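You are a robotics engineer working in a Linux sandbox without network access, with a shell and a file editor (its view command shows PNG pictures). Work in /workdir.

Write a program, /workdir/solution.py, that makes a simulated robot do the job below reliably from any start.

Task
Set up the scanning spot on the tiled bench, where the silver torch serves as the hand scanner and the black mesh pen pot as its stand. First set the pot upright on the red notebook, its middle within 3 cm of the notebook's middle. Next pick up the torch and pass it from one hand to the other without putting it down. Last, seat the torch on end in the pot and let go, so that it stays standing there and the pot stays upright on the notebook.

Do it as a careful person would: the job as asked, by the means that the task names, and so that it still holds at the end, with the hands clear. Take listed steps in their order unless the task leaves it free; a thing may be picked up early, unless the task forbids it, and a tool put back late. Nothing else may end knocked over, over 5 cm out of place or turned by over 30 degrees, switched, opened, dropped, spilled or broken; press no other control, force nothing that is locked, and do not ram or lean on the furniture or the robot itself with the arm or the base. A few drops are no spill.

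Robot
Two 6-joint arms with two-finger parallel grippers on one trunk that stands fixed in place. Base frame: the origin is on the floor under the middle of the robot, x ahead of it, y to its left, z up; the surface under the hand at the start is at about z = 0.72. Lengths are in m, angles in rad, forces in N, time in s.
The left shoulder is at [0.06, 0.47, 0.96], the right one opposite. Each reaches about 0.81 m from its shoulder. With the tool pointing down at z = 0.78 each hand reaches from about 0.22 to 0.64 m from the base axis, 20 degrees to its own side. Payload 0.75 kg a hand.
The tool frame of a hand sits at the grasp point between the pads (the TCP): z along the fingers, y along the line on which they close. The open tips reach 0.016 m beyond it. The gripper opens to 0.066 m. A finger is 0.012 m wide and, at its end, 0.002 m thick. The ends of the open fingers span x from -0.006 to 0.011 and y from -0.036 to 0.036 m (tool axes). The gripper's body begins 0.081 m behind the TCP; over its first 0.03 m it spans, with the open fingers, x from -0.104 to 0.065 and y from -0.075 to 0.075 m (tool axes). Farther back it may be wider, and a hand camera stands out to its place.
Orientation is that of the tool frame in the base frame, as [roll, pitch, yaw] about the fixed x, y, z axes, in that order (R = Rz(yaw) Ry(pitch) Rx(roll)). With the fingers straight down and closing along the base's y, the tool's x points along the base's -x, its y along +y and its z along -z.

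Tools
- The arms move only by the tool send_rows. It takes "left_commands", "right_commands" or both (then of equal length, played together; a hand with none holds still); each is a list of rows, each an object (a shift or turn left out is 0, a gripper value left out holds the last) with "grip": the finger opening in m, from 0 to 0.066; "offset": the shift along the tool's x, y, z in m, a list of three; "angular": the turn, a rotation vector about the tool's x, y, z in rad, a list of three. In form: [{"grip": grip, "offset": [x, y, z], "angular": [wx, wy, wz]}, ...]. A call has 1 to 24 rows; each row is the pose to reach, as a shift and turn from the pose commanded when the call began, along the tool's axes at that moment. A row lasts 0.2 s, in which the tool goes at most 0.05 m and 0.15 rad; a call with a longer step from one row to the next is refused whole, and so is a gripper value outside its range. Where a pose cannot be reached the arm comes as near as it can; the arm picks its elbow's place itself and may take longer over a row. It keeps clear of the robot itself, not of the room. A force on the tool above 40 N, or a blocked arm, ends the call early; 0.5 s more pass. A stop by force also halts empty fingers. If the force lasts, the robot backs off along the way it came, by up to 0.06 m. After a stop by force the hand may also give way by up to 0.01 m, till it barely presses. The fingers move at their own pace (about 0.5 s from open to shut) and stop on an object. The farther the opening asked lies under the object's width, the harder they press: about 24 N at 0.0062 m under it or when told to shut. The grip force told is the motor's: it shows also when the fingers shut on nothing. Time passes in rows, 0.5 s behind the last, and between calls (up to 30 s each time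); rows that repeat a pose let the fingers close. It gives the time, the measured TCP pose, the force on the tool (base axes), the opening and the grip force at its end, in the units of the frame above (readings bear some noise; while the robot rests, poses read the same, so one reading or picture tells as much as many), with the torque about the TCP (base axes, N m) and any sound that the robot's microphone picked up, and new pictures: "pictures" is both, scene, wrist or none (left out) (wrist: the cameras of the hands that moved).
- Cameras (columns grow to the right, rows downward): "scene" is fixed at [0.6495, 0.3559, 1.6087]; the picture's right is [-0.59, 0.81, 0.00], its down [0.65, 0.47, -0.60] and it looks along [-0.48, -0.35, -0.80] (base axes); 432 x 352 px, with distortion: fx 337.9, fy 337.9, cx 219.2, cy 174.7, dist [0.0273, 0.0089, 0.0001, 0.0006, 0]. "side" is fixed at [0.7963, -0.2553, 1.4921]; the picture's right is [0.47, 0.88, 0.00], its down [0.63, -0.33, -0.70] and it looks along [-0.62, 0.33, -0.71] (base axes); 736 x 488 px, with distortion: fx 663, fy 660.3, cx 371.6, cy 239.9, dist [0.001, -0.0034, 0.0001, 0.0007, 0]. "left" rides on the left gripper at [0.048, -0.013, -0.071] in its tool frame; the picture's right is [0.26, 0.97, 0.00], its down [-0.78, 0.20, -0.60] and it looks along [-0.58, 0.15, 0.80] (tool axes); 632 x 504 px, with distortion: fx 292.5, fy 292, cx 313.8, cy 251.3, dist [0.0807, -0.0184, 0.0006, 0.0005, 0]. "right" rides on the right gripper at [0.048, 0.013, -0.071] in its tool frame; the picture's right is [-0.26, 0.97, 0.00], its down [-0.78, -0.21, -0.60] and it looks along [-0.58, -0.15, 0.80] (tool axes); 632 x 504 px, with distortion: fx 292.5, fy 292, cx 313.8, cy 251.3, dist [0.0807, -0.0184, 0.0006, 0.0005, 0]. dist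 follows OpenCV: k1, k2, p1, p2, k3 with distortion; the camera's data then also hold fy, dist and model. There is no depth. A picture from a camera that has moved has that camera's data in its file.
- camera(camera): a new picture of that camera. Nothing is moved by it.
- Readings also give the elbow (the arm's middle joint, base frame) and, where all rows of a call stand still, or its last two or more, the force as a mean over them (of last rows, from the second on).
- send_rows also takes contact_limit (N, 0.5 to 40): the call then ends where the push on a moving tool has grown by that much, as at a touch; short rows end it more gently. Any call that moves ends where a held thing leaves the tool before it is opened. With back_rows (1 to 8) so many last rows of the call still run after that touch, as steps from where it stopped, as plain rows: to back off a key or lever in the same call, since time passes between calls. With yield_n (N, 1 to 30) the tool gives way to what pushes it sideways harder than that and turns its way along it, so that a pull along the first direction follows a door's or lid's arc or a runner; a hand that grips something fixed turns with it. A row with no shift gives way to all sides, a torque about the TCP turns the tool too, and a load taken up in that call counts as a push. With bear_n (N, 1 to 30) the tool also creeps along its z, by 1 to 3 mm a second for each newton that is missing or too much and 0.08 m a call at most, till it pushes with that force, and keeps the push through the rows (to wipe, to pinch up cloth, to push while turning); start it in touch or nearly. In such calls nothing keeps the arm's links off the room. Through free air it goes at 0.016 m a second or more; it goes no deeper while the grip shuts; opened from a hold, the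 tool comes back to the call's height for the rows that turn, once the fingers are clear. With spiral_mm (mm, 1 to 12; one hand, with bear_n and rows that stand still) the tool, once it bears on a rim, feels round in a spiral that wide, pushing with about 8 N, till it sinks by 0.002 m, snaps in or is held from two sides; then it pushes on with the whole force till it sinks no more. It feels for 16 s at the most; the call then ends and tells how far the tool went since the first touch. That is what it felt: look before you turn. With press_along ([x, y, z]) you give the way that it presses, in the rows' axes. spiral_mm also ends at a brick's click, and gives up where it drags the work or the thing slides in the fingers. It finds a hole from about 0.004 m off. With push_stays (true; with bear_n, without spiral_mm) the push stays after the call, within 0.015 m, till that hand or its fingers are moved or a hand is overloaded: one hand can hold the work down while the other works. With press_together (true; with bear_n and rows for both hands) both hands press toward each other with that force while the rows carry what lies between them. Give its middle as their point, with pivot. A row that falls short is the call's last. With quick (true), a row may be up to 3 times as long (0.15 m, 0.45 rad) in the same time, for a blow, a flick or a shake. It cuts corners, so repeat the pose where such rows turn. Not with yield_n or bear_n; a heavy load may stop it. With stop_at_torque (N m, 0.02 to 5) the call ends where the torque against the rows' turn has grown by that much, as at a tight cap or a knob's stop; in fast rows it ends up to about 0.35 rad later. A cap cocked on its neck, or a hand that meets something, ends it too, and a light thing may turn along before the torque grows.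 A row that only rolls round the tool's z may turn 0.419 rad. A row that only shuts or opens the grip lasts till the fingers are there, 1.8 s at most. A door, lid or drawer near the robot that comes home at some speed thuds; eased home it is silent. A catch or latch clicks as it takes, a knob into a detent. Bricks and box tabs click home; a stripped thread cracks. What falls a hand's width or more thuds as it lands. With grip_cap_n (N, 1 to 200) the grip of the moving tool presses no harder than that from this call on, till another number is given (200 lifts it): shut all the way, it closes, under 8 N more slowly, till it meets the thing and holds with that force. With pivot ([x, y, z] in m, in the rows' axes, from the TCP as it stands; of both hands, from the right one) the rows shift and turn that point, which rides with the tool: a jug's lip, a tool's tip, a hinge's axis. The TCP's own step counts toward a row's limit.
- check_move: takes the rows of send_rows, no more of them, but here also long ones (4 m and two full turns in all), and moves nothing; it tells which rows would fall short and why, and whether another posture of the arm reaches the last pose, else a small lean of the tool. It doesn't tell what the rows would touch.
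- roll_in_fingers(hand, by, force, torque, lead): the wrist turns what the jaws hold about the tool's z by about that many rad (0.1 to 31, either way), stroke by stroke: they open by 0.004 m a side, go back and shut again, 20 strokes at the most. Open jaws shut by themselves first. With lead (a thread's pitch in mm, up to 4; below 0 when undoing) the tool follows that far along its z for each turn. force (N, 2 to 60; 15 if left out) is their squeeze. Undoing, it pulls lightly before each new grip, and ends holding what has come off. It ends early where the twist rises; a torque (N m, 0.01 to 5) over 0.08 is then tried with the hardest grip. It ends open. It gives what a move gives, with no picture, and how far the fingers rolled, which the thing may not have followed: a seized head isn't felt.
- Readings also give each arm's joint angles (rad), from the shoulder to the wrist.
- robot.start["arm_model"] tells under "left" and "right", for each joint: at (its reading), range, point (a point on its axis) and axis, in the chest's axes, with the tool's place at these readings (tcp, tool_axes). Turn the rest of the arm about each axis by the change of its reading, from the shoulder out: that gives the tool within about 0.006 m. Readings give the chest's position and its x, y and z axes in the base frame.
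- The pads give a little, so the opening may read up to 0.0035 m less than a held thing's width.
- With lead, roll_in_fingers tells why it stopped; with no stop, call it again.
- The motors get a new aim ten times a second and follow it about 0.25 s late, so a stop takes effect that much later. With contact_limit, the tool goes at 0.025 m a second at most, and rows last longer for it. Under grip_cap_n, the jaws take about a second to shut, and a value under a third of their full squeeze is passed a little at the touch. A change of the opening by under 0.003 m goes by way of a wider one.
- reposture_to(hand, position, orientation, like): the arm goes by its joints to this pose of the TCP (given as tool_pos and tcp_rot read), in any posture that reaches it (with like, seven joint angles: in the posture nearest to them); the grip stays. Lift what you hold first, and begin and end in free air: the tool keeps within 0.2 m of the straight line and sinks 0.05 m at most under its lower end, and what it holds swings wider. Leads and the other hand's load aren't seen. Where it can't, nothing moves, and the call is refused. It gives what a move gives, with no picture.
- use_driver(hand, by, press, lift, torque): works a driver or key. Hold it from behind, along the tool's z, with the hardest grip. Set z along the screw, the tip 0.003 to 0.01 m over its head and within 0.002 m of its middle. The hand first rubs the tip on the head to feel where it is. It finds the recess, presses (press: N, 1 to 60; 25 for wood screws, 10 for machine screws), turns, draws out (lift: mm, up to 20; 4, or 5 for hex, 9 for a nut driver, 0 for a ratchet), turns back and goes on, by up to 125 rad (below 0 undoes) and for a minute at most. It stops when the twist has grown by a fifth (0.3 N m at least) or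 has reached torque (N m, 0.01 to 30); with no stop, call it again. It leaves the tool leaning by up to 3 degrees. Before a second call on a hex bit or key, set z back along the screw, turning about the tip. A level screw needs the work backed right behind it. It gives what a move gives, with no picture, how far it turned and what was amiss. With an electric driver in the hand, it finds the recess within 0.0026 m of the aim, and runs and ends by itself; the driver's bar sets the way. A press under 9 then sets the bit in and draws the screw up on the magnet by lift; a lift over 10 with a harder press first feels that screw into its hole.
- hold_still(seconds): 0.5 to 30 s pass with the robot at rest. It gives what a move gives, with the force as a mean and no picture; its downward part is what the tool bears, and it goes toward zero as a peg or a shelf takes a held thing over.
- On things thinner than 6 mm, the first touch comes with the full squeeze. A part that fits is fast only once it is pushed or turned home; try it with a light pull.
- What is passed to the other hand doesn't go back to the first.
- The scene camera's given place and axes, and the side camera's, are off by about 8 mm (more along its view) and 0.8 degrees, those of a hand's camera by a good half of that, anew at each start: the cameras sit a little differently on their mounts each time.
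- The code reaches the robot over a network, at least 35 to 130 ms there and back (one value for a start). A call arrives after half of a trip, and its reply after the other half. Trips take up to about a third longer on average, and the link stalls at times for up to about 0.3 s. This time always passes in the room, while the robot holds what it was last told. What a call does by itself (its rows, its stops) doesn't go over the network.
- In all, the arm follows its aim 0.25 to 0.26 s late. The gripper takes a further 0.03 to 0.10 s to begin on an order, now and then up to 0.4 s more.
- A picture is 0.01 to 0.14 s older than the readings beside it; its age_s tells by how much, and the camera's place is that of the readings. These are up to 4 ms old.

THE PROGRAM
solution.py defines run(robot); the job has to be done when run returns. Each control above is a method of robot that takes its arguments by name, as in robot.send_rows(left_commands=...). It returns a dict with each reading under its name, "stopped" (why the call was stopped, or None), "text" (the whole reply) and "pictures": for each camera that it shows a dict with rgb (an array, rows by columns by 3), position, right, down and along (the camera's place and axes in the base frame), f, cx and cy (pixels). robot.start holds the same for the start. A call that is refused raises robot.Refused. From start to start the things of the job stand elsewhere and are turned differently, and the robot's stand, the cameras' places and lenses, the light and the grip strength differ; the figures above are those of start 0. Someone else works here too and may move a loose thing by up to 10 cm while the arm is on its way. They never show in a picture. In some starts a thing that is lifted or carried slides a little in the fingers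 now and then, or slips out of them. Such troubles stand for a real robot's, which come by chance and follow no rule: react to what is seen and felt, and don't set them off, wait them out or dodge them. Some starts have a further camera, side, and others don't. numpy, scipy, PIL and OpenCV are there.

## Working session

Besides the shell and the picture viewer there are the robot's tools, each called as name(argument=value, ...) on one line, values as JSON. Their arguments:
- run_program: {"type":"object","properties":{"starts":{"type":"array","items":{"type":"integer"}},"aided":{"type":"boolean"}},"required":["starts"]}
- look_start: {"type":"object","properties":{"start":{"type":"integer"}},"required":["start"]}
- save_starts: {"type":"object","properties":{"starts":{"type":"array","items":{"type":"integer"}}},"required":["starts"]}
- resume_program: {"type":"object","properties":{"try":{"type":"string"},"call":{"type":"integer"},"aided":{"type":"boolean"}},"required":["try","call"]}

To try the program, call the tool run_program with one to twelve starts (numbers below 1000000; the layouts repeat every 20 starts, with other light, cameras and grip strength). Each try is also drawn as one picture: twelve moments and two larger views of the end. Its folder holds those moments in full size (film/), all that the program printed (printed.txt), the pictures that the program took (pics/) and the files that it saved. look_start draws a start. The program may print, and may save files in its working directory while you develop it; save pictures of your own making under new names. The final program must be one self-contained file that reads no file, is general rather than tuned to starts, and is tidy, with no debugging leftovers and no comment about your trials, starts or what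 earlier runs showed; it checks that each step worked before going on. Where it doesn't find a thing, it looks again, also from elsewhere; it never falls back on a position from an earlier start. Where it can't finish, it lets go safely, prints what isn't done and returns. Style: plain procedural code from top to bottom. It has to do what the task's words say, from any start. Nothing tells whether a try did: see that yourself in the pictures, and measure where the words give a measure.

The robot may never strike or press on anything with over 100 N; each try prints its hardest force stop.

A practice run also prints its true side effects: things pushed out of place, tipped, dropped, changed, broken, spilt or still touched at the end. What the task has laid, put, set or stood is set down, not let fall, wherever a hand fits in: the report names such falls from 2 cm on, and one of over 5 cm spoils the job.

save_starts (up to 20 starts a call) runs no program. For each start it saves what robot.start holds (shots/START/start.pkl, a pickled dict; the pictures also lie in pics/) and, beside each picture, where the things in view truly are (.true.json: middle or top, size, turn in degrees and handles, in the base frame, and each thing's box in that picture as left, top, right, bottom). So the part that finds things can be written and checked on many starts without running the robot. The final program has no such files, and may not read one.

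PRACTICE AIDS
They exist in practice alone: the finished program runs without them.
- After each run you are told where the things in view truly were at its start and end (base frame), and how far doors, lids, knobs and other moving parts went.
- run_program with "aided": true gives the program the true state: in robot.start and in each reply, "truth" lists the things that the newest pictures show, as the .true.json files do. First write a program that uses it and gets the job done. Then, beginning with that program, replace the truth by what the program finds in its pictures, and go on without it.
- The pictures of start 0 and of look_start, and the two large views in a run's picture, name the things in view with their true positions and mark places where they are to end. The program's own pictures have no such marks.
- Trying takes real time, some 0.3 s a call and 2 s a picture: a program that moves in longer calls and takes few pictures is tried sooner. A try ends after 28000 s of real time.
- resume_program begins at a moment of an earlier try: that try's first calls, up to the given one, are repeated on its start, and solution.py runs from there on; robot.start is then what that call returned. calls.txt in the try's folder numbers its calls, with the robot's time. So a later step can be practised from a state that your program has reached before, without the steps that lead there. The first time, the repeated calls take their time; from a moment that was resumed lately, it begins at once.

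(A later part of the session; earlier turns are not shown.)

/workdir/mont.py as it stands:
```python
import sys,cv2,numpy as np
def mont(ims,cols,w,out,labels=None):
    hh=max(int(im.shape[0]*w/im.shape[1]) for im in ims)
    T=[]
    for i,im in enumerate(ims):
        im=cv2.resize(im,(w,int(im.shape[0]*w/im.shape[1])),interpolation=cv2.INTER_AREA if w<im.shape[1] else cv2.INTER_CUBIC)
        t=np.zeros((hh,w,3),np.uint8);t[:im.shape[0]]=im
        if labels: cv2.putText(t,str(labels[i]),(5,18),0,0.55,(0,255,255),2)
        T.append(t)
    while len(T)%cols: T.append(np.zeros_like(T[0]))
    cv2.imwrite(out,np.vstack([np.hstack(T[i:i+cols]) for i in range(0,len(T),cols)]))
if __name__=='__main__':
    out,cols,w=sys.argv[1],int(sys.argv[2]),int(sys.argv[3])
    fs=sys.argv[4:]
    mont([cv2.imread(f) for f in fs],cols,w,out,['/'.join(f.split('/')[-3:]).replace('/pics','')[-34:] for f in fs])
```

View /workdir/v/scene.png

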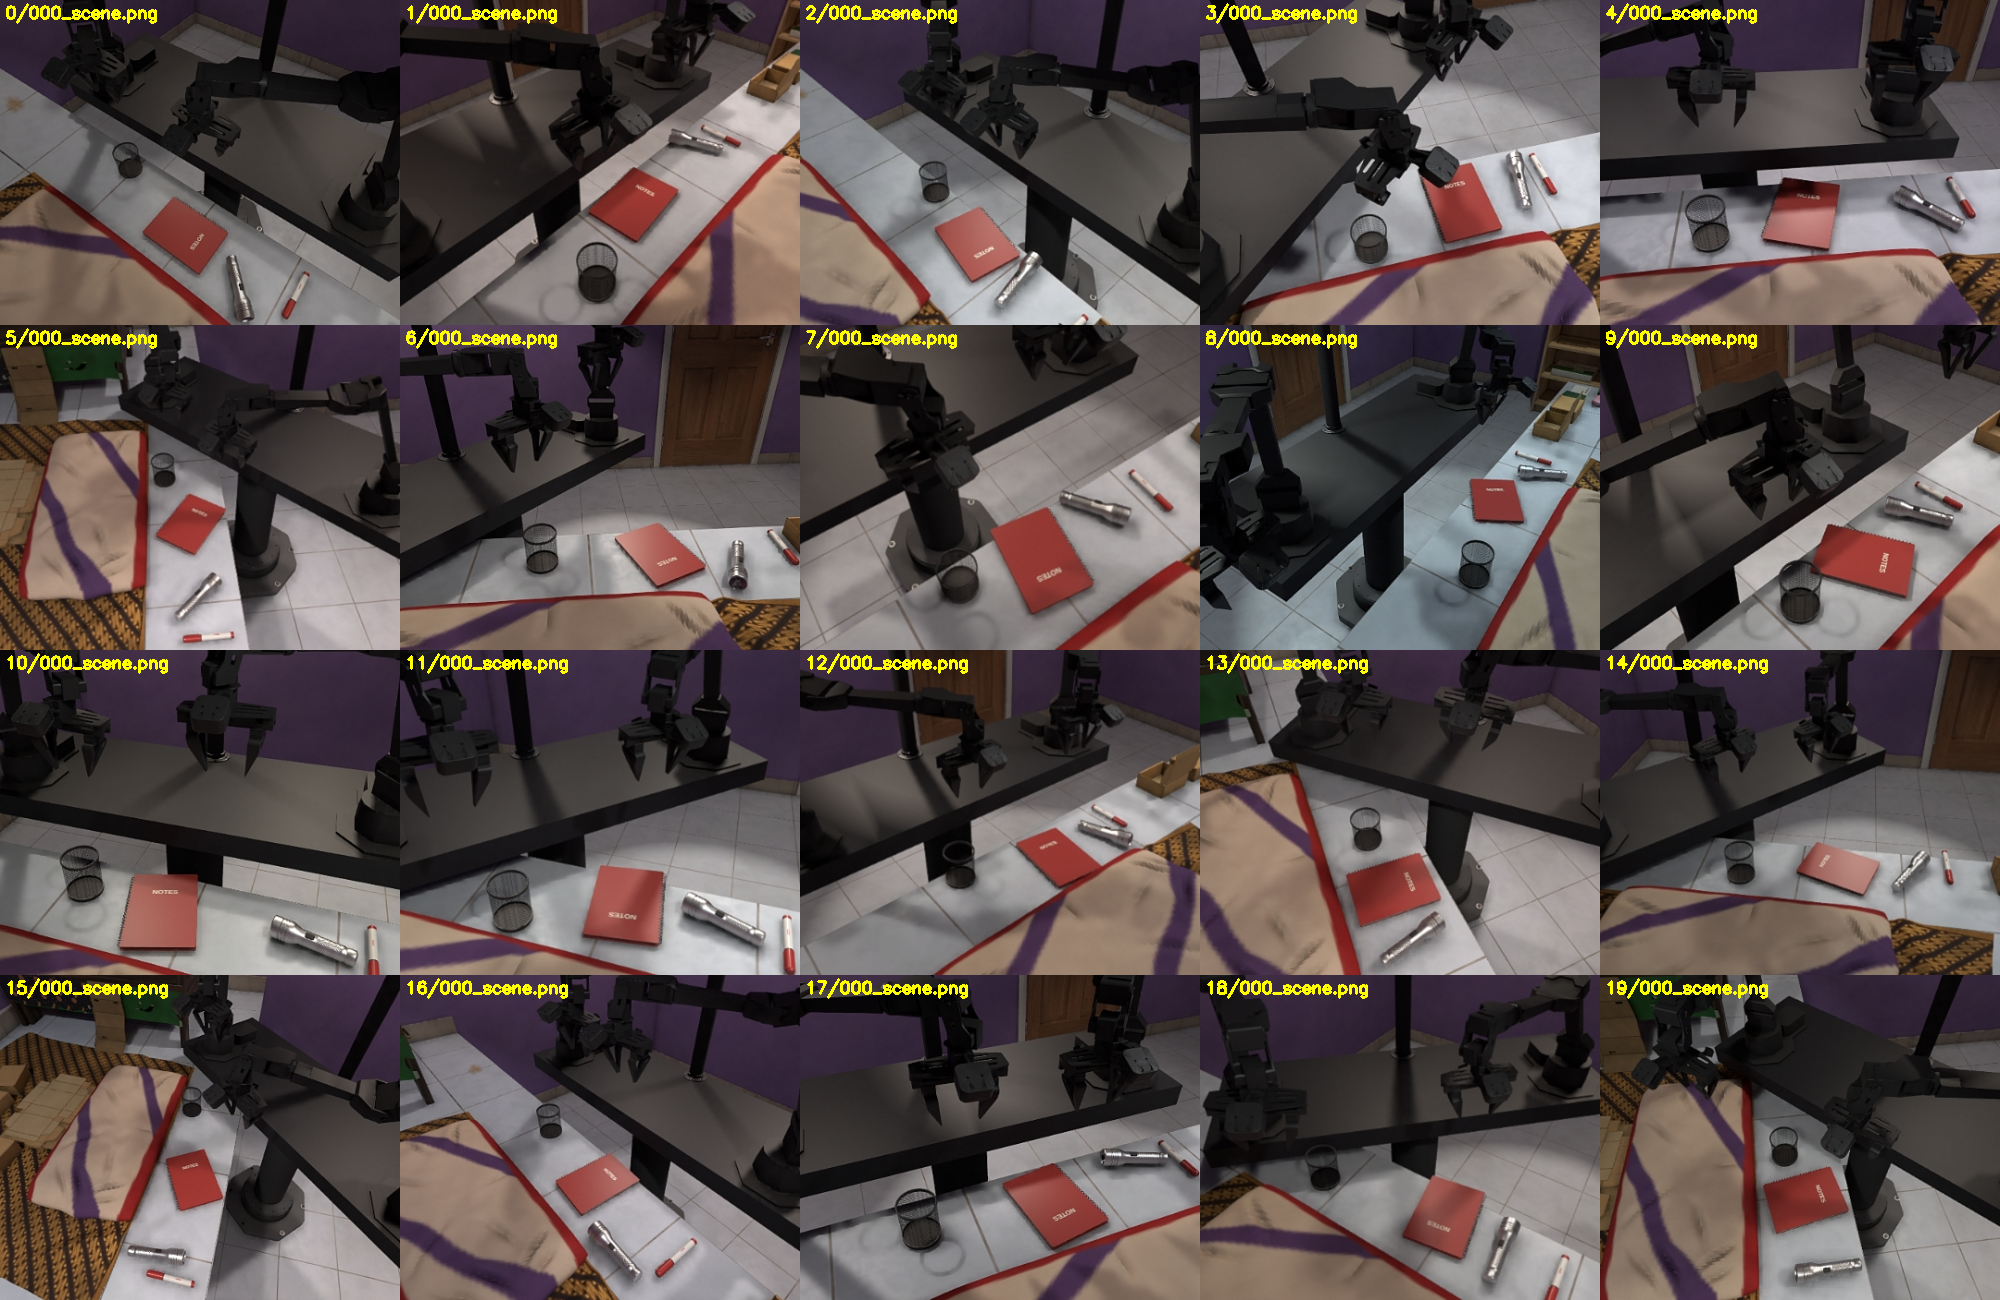

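View /workdir/v/left.png

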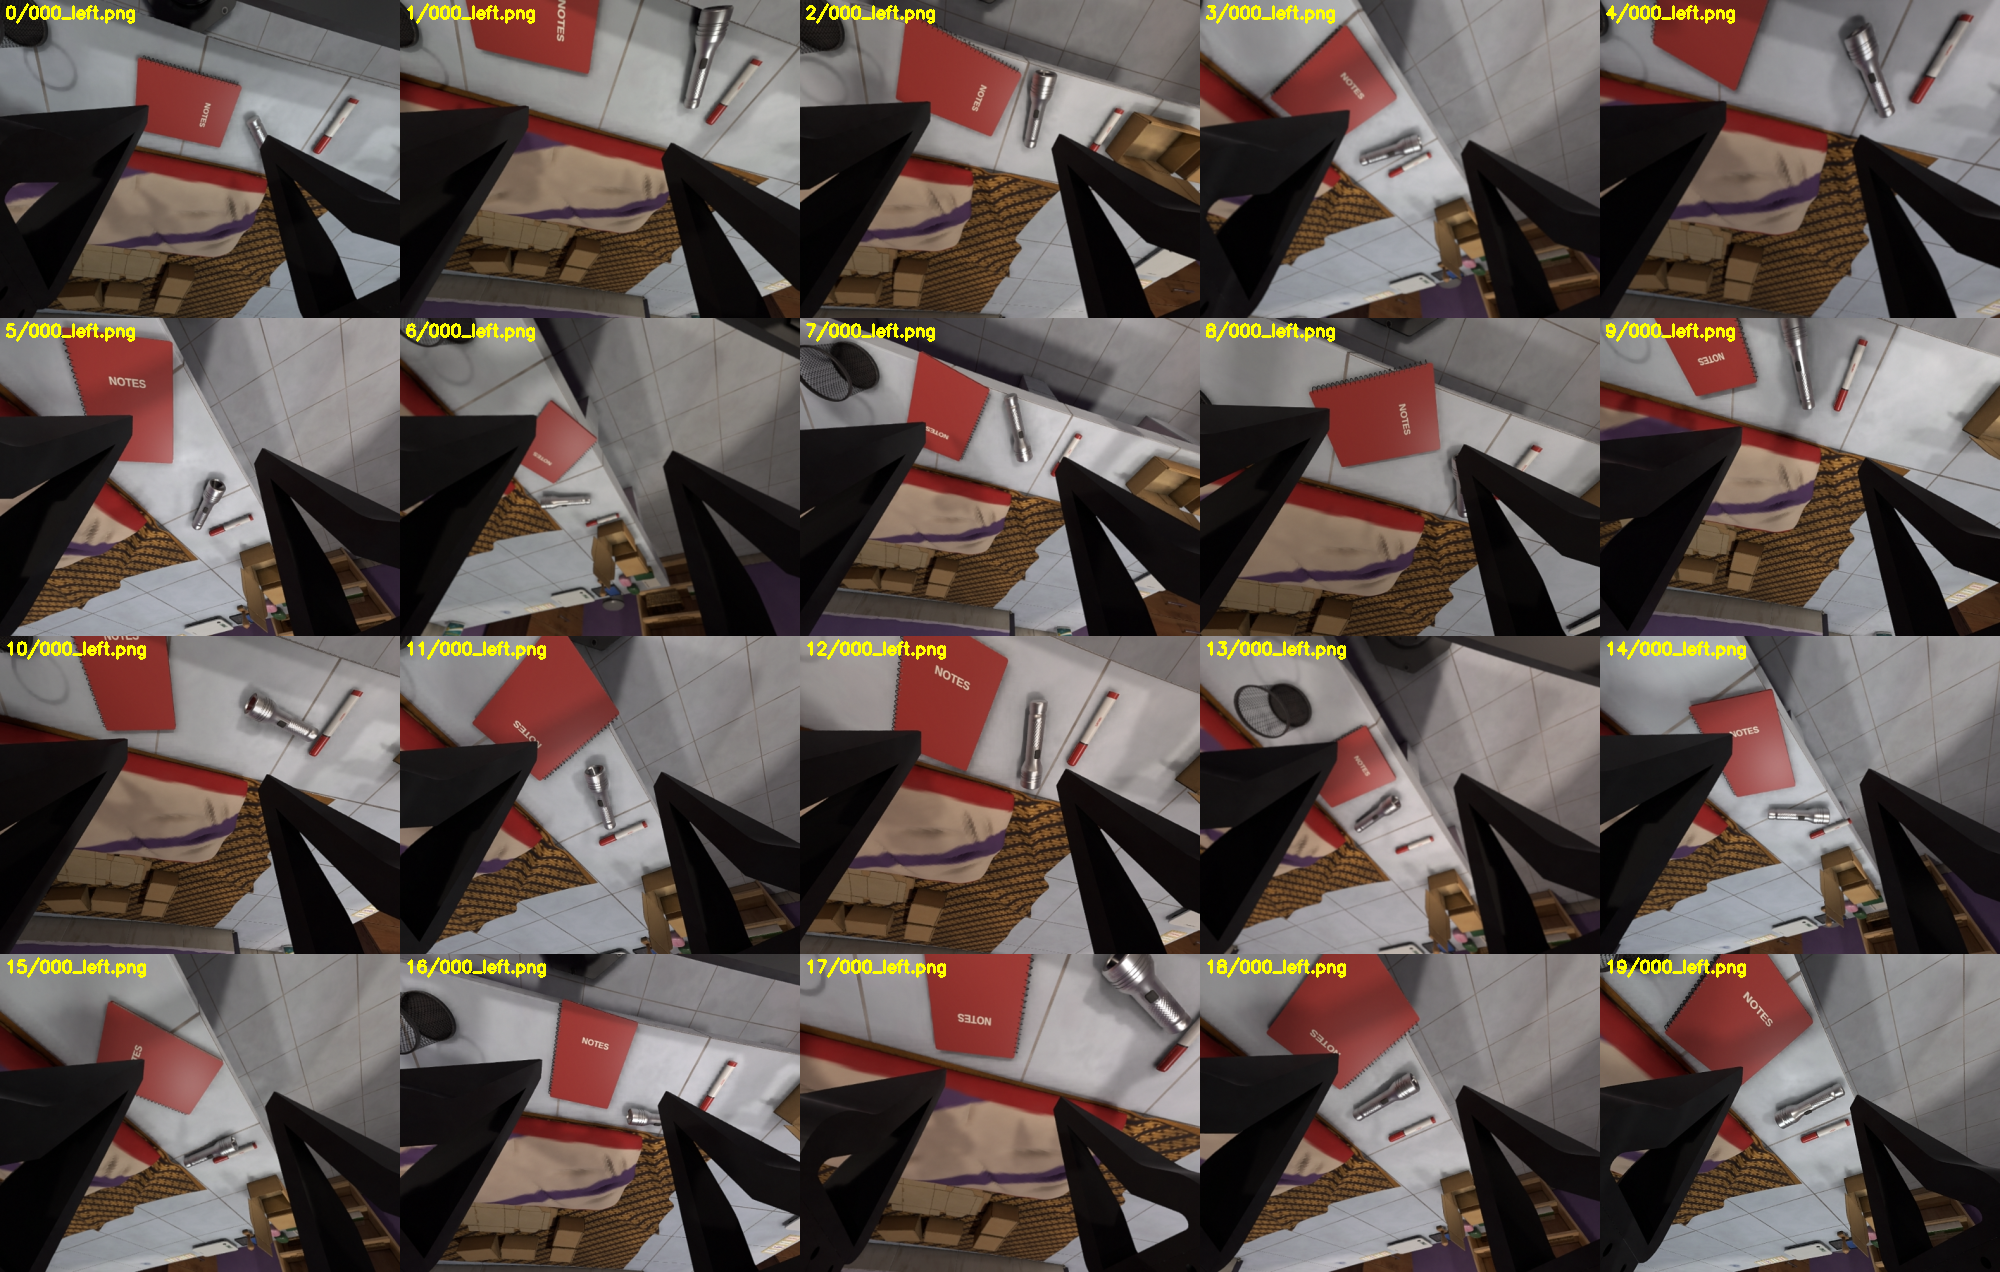

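```bash
cd /workdir; cat > /tmp/a.py <<'E'
import pickle,json,glob,numpy as np
for s in range(20):
    d=pickle.load(open(f'shots/{s}/start.pkl','rb'))
    th={}
    for f in glob.glob(f'shots/{s}/pics/*.true.json'):
        for t in json.load(open(f))['things']: th[t['name']]=t
    print(s,d['left_tool_pos'],d['left_tcp_rot'],d['right_tool_pos'],d['right_tcp_rot'],d['chest position'][2],{c:(p['position'].round(2).tolist(),p['f']) for c,p in d['pictures'].items() if c in('scene','side')})
    print('    ',' | '.join(f"{n} {t.get('centre')} {t.get('yaw')}" if 'size' in t else str(t) for n,t in th.items() if 'cupb' not in n))
    assert th['torch']['size']==[0.167,0.044,0.044] and th['pen pot']['size']==[0.08,0.08,0.098] and th['notebook']['size']==[0.155,0.21,0.013]
E
python3 /tmp/a.py
```

```text
0 [0.2757, 0.0901, 1.0543] [3.131, -0.006, -3.141] [0.3129, -0.1665, 1.1057] [-3.131, -0.007, 3.141] 0.9599 {'scene': ([0.65, 0.36, 1.61], 337.9), 'side': ([0.8, -0.26, 1.49], 663.0)}
     pen pot [0.287, -0.212, 0.769] -15.0 | notebook [0.362, 0.087, 0.726] 0.0 | torch [0.405, 0.297, 0.742] 45.0
1 [0.3157, 0.1614, 1.0756] [3.133, -0.005, -3.141] [0.3237, -0.1437, 1.0039] [-3.131, -0.007, -3.14] 0.9599 {'scene': ([0.66, -0.47, 1.42], 372.8), 'side': ([0.68, 0.85, 1.72], 663.0)}
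     pen pot [0.396, -0.203, 0.769] -86.0 | notebook [0.305, 0.031, 0.726] 6.0 | torch [0.296, 0.343, 0.742] -158.0 | marker pen [0.33, 0.439, 0.729] 0.0
2 [0.3312, 0.126, 1.0467] [3.131, -0.007, 3.14] [0.3353, -0.1127, 1.0382] [-3.131, -0.009, -3.141] 0.96 {'scene': ([0.87, 0.69, 1.65], 471.5), 'side': ([-0.14, -0.46, 1.31], 663.0)}
     pen pot [0.365, -0.157, 0.769] 86.0 | notebook [0.399, 0.076, 0.726] -10.0 | torch [0.412, 0.246, 0.742] -169.0 | {'name': 'first lid wing of the open box', 'centre': [0.473, 0.444, 0.819], 'handles': [[0.472, 0.43, 0.821]], 'moves': 'turns', 'axis': [-0.14, 0.0, -0.99], 'pivot': [0.474, 0.46, 0.821], 'now': 6.0, 'shut_open': [90.0, 0.0]} | marker pen [0.43, 0.419, 0.729] 0.0
3 [0.3333, 0.1207, 1.0495] [3.131, -0.007, 3.142] [0.373, -0.1896, 1.0037] [-3.133, -0.011, -3.14] 0.9601 {'scene': ([0.57, -0.48, 1.55], 393.5), 'side': ([0.93, 0.02, 1.48], 517.4)}
     pen pot [0.323, -0.211, 0.769] 63.0 | notebook [0.447, 0.014, 0.726] 46.0 | torch [0.562, 0.148, 0.742] 123.0 | {'name': 'striped cushion', 'centre': [0.547, -0.344, 0.75], 'corners': [[0.399, -0.699, 0.748], [0.908, -0.211, 0.748], [0.674, 0.026, 0.748], [0.174, -0.463, 0.748]], 'top_z': 0.788, 'box': [-13, 89, 222, 349]} | marker pen [0.606, 0.21, 0.729] -45.0
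4 [0.3294, 0.3649, 1.0448] [3.14, -0.007, 3.14] [0.2881, 0.0291, 1.0023] [-3.129, -0.005, -3.14] 0.9601 {'scene': ([0.94, 0.1, 1.4], 427.0), 'side': ([1.04, 0.8, 1.6], 663.0)}
     pen pot [0.342, -0.019, 0.769] -105.0 | notebook [0.285, 0.193, 0.726] 72.0 | torch [0.322, 0.488, 0.742] -135.0 | marker pen [0.28, 0.586, 0.729] 0.0 | {'name': 'striped cushion', 'centre': [0.63, 0.093, 0.75], 'corners': [[0.777, -0.262, 0.748], [0.791, 0.443, 0.748], [0.458, 0.445, 0.748], [0.451, -0.255, 0.748]], 'top_z': 0.788, 'box': [-12, 119, 360, 380]} | {'name': 'first lid wing of the open box', 'centre': [0.323, 0.743, 0.819], 'handles': [[0.322, 0.73, 0.821]], 'moves': 'turns', 'axis': [-0.14, 0.0, -0.99], 'pivot': [0.324, 0.76, 0.821], 'now': 6.0, 'shut_open': [90.0, 0.0]}
5 [0.3407, 0.096, 1.0034] [3.131, -0.007, 3.14] [0.321, -0.1485, 1.0435] [-3.133, -0.01, -3.14] 0.9601 {'scene': ([1.04, 0.58, 1.78], 437.0), 'side': ([0.97, -0.27, 1.49], 663.0)}
     pen pot [0.333, -0.203, 0.769] -131.0 | notebook [0.428, 0.008, 0.726] 99.0 | torch [0.629, 0.206, 0.742] 176.0 | {'name': 'striped cushion', 'centre': [0.582, -0.309, 0.75], 'corners': [[0.435, -0.664, 0.748], [0.943, -0.175, 0.748], [0.709, 0.062, 0.748], [0.21, -0.428, 0.748]], 'top_z': 0.788, 'box': [-12, 115, 232, 400]}
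6 [0.2935, 0.1989, 1.123] [3.135, -0.007, -3.141] [0.3402, -0.0995, 1.0246] [-3.131, -0.005, 3.141] 0.9601 {'scene': ([0.9, -0.51, 1.35], 382.4), 'side': ([0.86, 0.43, 1.59], 422.4)}
     pen pot [0.33, -0.078, 0.769] -175.0 | notebook [0.536, 0.147, 0.726] -112.0 | torch [0.716, 0.23, 0.742] -69.0 | {'name': 'striped cushion', 'centre': [0.582, -0.309, 0.75], 'corners': [[0.435, -0.664, 0.748], [0.943, -0.175, 0.748], [0.709, 0.062, 0.748], [0.21, -0.428, 0.748]], 'top_z': 0.788, 'box': [-13, 68, 183, 311]}
7 [0.3157, 0.1617, 1.1047] [3.131, -0.009, 3.141] [0.3383, -0.1027, 1.0036] [-3.131, -0.005, -3.14] 0.96 {'scene': ([0.72, -0.22, 1.57], 436.2), 'side': ([0.3, 0.94, 1.62], 663.0)}
     pen pot [0.424, -0.123, 0.769] -58.0 | notebook [0.47, 0.059, 0.726] -99.0 | torch [0.441, 0.236, 0.742] 33.0
8 [0.3427, 0.0882, 1.003] [3.133, -0.009, 3.14] [0.3081, -0.7369, 1.0613] [3.115, -0.024, -3.142] 0.9599 {'scene': ([0.72, -0.92, 1.55], 428.8), 'side': ([1.13, -0.46, 1.55], 515.9)}
     pen pot [0.494, -0.249, 0.769] 143.0 | notebook [0.41, 0.075, 0.726] 30.0 | torch [0.493, 0.291, 0.742] -150.0 | marker pen [0.43, 0.379, 0.729] 0.0
9 [0.3368, 0.4578, 1.1189] [-3.14, -0.009, 3.14] [0.2883, 0.0301, 1.0007] [-3.126, -0.007, -3.14] 0.96 {'scene': ([0.67, -0.29, 1.46], 444.7), 'side': ([1.16, 0.45, 1.67], 663.0)}
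     pen pot [0.317, 0.052, 0.769] -166.0 | notebook [0.328, 0.242, 0.726] -62.0 | torch [0.336, 0.443, 0.742] -153.0 | marker pen [0.33, 0.546, 0.729] 0.0
10 [0.3166, 0.1591, 1.079] [3.133, -0.009, 3.142] [0.33, -0.1277, 1.0457] [-3.133, -0.01, -3.141] 0.96 {'scene': ([0.93, 0.31, 1.39], 455.4), 'side': ([0.47, -0.55, 1.39], 566.0)}
     pen pot [0.327, -0.155, 0.769] -128.0 | notebook [0.338, 0.033, 0.726] 107.0 | torch [0.342, 0.35, 0.742] -100.0
11 [0.342, 0.0917, 1.0025] [3.13, -0.009, 3.141] [0.3648, -0.2836, 1.0563] [-3.138, -0.009, -3.14] 0.9599 {'scene': ([0.96, -0.33, 1.39], 462.9), 'side': ([0.87, 0.43, 1.39], 481.3)}
     pen pot [0.308, -0.214, 0.769] 74.0 | notebook [0.386, 0.016, 0.726] -127.0 | torch [0.528, 0.151, 0.742] -154.0 | {'name': 'striped cushion', 'centre': [0.547, -0.344, 0.75], 'corners': [[0.399, -0.699, 0.748], [0.908, -0.211, 0.748], [0.674, 0.026, 0.748], [0.174, -0.463, 0.748]], 'top_z': 0.788, 'box': [-12, 101, 224, 388]} | marker pen [0.624, 0.228, 0.729] -45.0
12 [0.3674, 0.2002, 1.0257] [3.135, -0.007, 3.141] [0.3337, -0.1183, 1.0036] [-3.131, -0.007, -3.14] 0.9601 {'scene': ([1.05, -0.6, 1.54], 471.5), 'side': ([0.26, 0.71, 1.46], 546.2)}
     pen pot [0.316, -0.152, 0.769] 89.0 | notebook [0.415, 0.11, 0.726] 83.0 | torch [0.434, 0.291, 0.742] 17.0 | marker pen [0.38, 0.379, 0.729] 0.0 | {'name': 'first lid wing of the open box', 'centre': [0.423, 0.594, 0.819], 'handles': [[0.422, 0.58, 0.821]], 'moves': 'turns', 'axis': [-0.14, 0.0, -0.99], 'pivot': [0.424, 0.61, 0.821], 'now': 6.0, 'shut_open': [90.0, 0.0], 'box': [612, 247, 638, 272]}
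13 [0.2824, 0.0669, 1.0762] [3.131, -0.005, 3.14] [0.3132, -0.1657, 1.0656] [-3.132, -0.007, -3.14] 0.9601 {'scene': ([0.87, 0.16, 1.5], 364.5), 'side': ([0.72, -0.82, 1.68], 663.0)}
     pen pot [0.351, -0.161, 0.769] -127.0 | notebook [0.467, -0.035, 0.726] 42.0 | torch [0.583, 0.065, 0.742] 147.0
14 [0.3272, 0.1356, 1.0344] [3.131, -0.007, -3.141] [0.3237, -0.1435, 1.0614] [-3.133, -0.006, -3.14] 0.96 {'scene': ([1.17, -0.56, 1.62], 471.5), 'side': ([1.0, 0.39, 1.42], 475.5)}
     pen pot [0.327, -0.144, 0.769] -146.0 | notebook [0.483, 0.097, 0.726] 116.0 | torch [0.631, 0.243, 0.742] 101.0 | {'name': 'striped cushion', 'centre': [0.582, -0.309, 0.75], 'corners': [[0.435, -0.664, 0.748], [0.943, -0.175, 0.748], [0.709, 0.062, 0.748], [0.21, -0.428, 0.748]], 'top_z': 0.788, 'box': [-11, 128, 202, 359]}
15 [0.3514, 0.0447, 1.0018] [3.128, -0.009, 3.141] [0.2909, -0.2023, 1.1114] [-3.133, -0.004, -3.14] 0.96 {'scene': ([0.74, 0.43, 1.58], 301.1), 'side': ([0.84, -0.72, 1.85], 663.0)}
     pen pot [0.317, -0.293, 0.769] 21.0 | notebook [0.489, -0.003, 0.726] 165.0 | torch [0.708, 0.161, 0.742] 139.0
16 [0.273, 0.0985, 1.0573] [3.131, -0.005, 3.14] [0.2725, -0.0977, 1.0578] [-3.131, -0.007, -3.141] 0.9601 {'scene': ([0.74, 0.61, 1.42], 326.0), 'side': ([1.11, -0.58, 1.54], 663.0)}
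     pen pot [0.351, -0.195, 0.769] 52.0 | notebook [0.375, 0.107, 0.726] 86.0 | torch [0.488, 0.318, 0.742] -90.0
17 [0.3758, 0.1845, 1.0041] [3.133, -0.007, 3.14] [0.348, -0.0649, 1.023] [-3.129, -0.007, -3.141] 0.9599 {'scene': ([0.89, -0.21, 1.41], 433.4), 'side': ([0.8, 0.59, 1.41], 601.4)}
     pen pot [0.326, -0.168, 0.769] -113.0 | notebook [0.349, 0.132, 0.726] -82.0 | torch [0.299, 0.383, 0.742] -110.0 | {'name': 'striped cushion', 'centre': [0.68, 0.144, 0.75], 'corners': [[0.827, -0.212, 0.748], [0.841, 0.493, 0.748], [0.508, 0.495, 0.748], [0.501, -0.204, 0.748]], 'top_z': 0.788, 'box': [-12, 121, 520, 396]} | marker pen [0.33, 0.493, 0.729] 0.0
18 [0.3512, 0.0453, 1.0017] [3.128, -0.009, 3.14] [0.4329, -0.376, 1.0583] [-3.14, -0.009, -3.138] 0.9599 {'scene': ([0.94, -0.24, 1.5], 400.6), 'side': ([-0.21, -0.5, 1.45], 663.0)}
     pen pot [0.234, -0.31, 0.769] 126.0 | notebook [0.417, -0.015, 0.726] -126.0 | torch [0.545, 0.074, 0.742] 139.0 | {'name': 'striped cushion', 'centre': [0.618, -0.344, 0.75], 'corners': [[0.47, -0.699, 0.748], [0.978, -0.211, 0.748], [0.744, 0.026, 0.748], [0.245, -0.463, 0.748]], 'top_z': 0.788, 'box': [-12, 111, 243, 388]} | marker pen [0.633, 0.166, 0.729] -45.0
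19 [0.3481, 0.0638, 1.0024] [3.129, -0.007, -3.141] [0.4516, -0.3178, 1.0288] [-3.136, -0.01, 3.142] 0.9599 {'scene': ([0.74, 0.22, 1.59], 353.0), 'side': ([0.93, -0.37, 1.43], 663.0)}
     pen pot [0.322, -0.168, 0.769] 48.0 | notebook [0.4, -0.031, 0.726] 56.0 | torch [0.523, 0.136, 0.742] -44.0 | {'name': 'striped cushion', 'centre': [0.547, -0.344, 0.75], 'corners': [[0.399, -0.699, 0.748], [0.908, -0.211, 0.748], [0.674, 0.026, 0.748], [0.174, -0.463, 0.748]], 'top_z': 0.788, 'box': [-14, 46, 242, 352]} | marker pen [0.598, 0.202, 0.729] -45.0 | {'name': 'first side wall of the second blank', 'centre': [0.649, -0.558, 0.727], 'handles': [[0.635, -0.542, 0.727]], 'moves': 'turns', 'axis': [-0.74, -0.68, 0.0], 'pivot': [0.667, -0.577, 0.727], 'now': -0.0, 'shut_open': [90.0, 0.0]} | {'name': 'first back ear of the second blank', 'centre': [0.7, -0.511, 0.727], 'handles': [[0.712, -0.5, 0.727]], 'moves': 'turns', 'axis': [-0.68, 0.74, 0.0], 'pivot': [0.686, -0.524, 0.727], 'now': -0.0, 'shut_open': [90.0, 0.0]} | {'name': 'first back ear of the third blank', 'centre': [0.704, -0.51, 0.726], 'handles': [[0.715, -0.5, 0.726]], 'moves': 'turns', 'axis': [-0.68, 0.73, 0.0], 'pivot': [0.69, -0.524, 0.725], 'now': -0.0, 'shut_open': [90.0, 0.0]} | {'name': 'first front ear of the second blank', 'centre': [0.597, -0.605, 0.727], 'handles': [[0.585, -0.615, 0.727]], 'moves': 'turns', 'axis': [0.68, -0.74, 0.0], 'pivot': [0.612, -0.592, 0.727], 'now': 0.0, 'shut_open': [90.0, 0.0]}
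```

View /workdir/v/right.png

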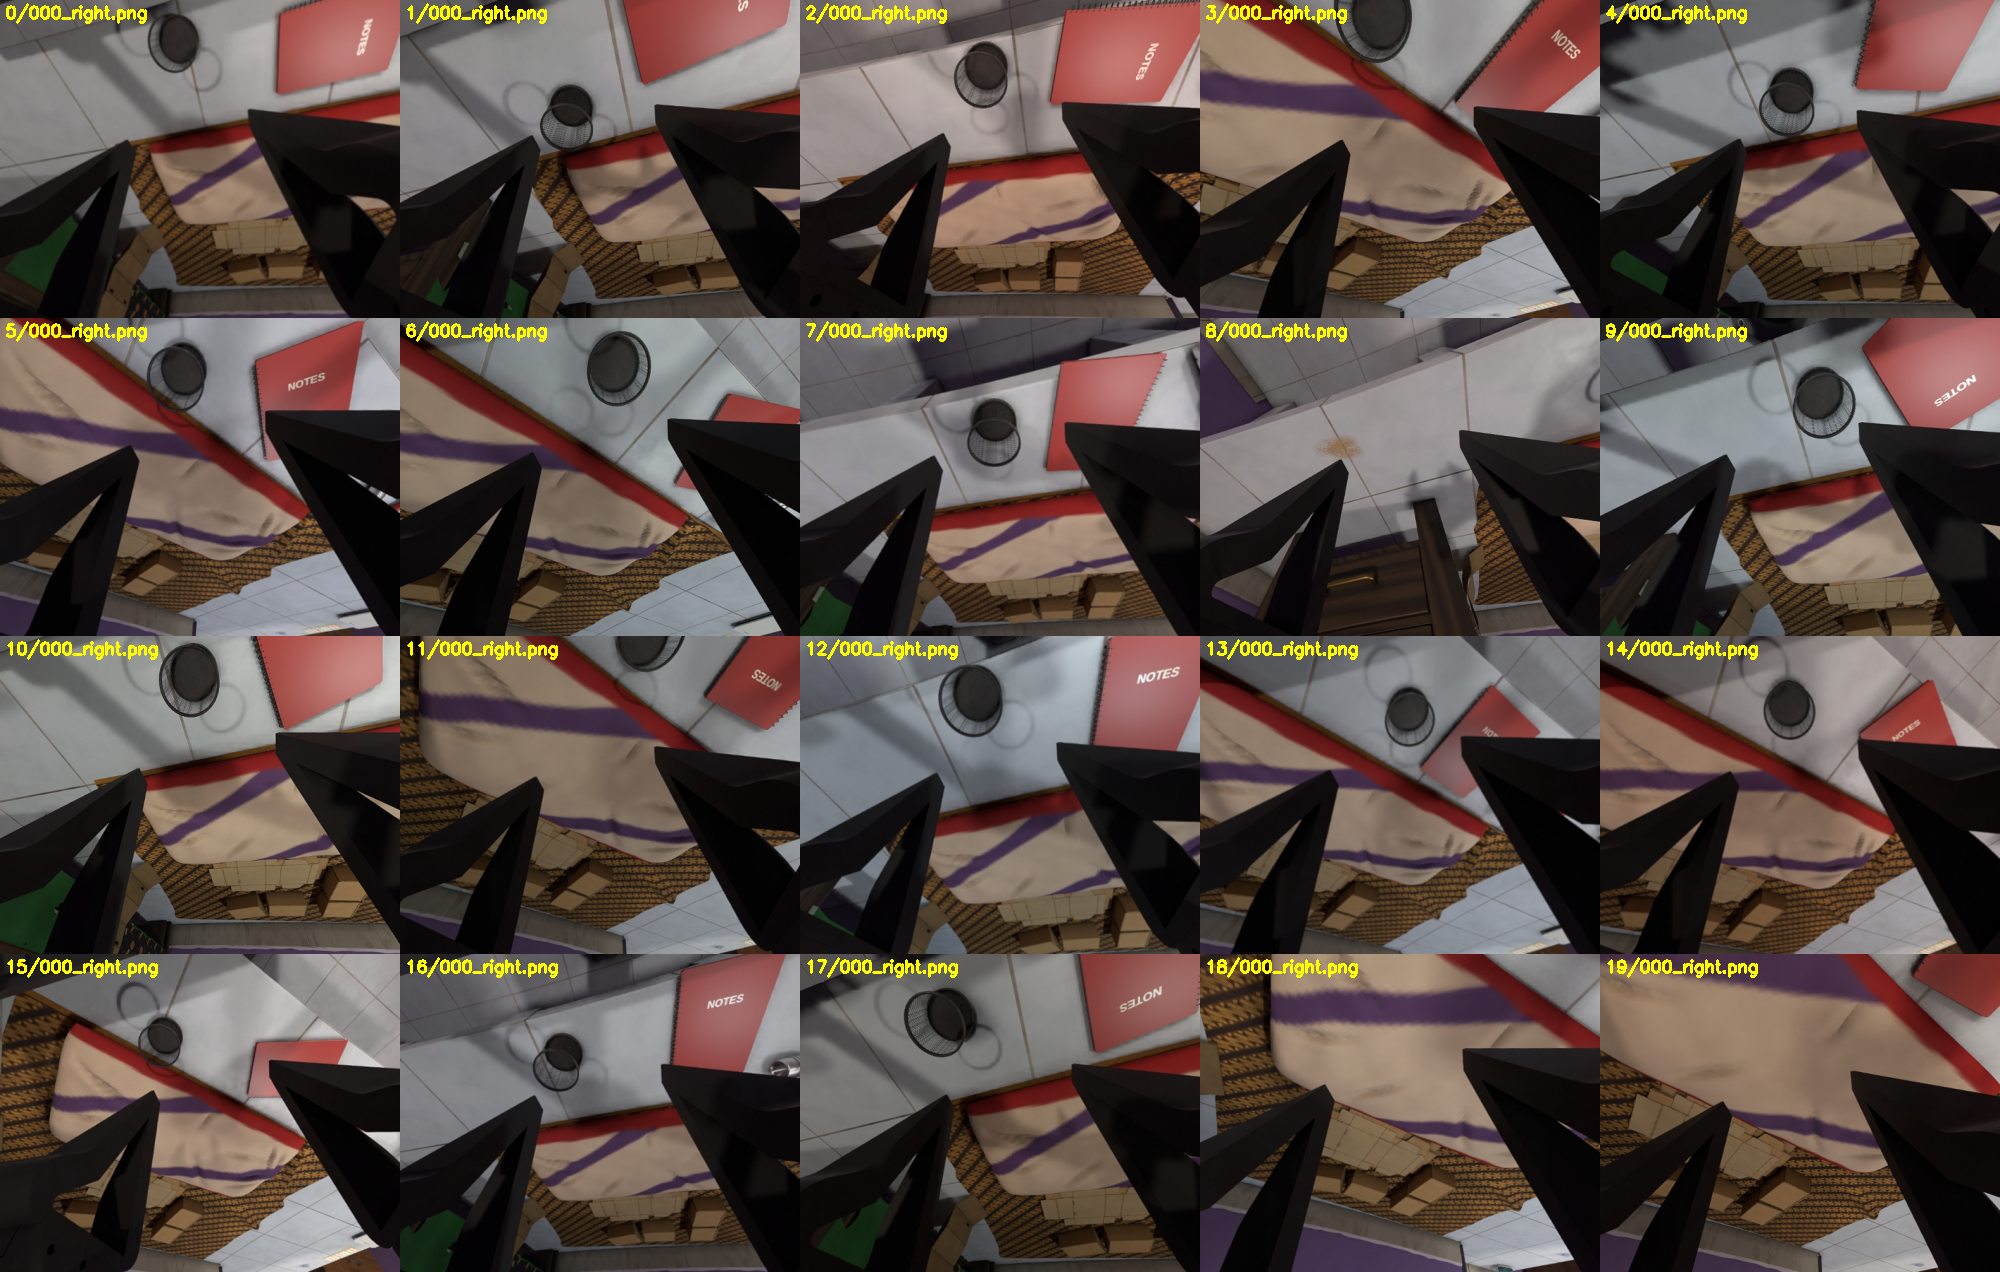

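```bash
cd /workdir; cat > dev.py <<'E'
import pickle,json,glob,numpy as np,cv2
from mont import mont
def load(s):
    d=pickle.load(open(f'shots/{s}/start.pkl','rb'))
    th={}
    for f in glob.glob(f'shots/{s}/pics/*.true.json'):
        for t in json.load(open(f))['things']: th[t['name']]=t
    return d,th
def proj(p,X):
    R=np.array([p['right'],p['down'],p['along']]);c=(np.asarray(X)-p['position'])@R.T
    x=c[...,0]/c[...,2];y=c[...,1]/c[...,2];r2=x*x+y*y;k1,k2,p1,p2,k3=p['dist'];g=1+k1*r2+k2*r2*r2
    return np.stack([p['f']*(x*g+2*p1*x*y+p2*(r2+2*x*x))+p['cx'],p['fy']*(y*g+p1*(r2+2*y*y)+2*p2*x*y)+p['cy']],-1)
def poly(im,uv,col,k=1,closed=True):
    uv=np.clip(uv,-3000,3000)
    cv2.polylines(im,[np.int32(((uv+.5)*k-.5)*16)],closed,col,1,cv2.LINE_AA,4)
def truth_overlay(p,th,k=1):
    im=cv2.resize(p['rgb'][...,::-1].copy(),None,fx=k,fy=k,interpolation=cv2.INTER_CUBIC)
    a=np.linspace(0,2*np.pi,60);c=np.array(th['pen pot']['centre'])
    for dz in(-.049,.049): poly(im,proj(p,c+np.stack([.04*np.cos(a),.04*np.sin(a),0*a+dz],1)),(0,255,0),k)
    for n,dz in(('notebook',.0065),('torch',0)):
        t=th[n];y=np.radians(t['yaw']);u=np.array([np.cos(y),np.sin(y),0]);v=np.array([-u[1],u[0],0])
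        poly(im,proj(p,np.array([np.array(t['centre'])+[0,0,dz]+i*u*t['size'][0]/2+j*v*t['size'][1]/2 for i,j in((1,1),(1,-1),(-1,-1),(-1,1))])),(0,255,0),k)
    return im
E
python3 - <<'E'
from dev import *
ims=[];L=[]
for s in(0,2,7,12):
    d,th=load(s)
    for c in('left','right','scene'):
        ims.append(truth_overlay(d['pictures'][c],th));L.append(f'{s}{c}')
mont(ims,3,632,'v/a.png',L)
E
python3 mont.py v/b.png 2 900 shots/2/pics/000_side.png shots/18/pics/000_side.png shots/10/pics/000_side.png shots/12/pics/000_side.png
```

```text
(no output)
```

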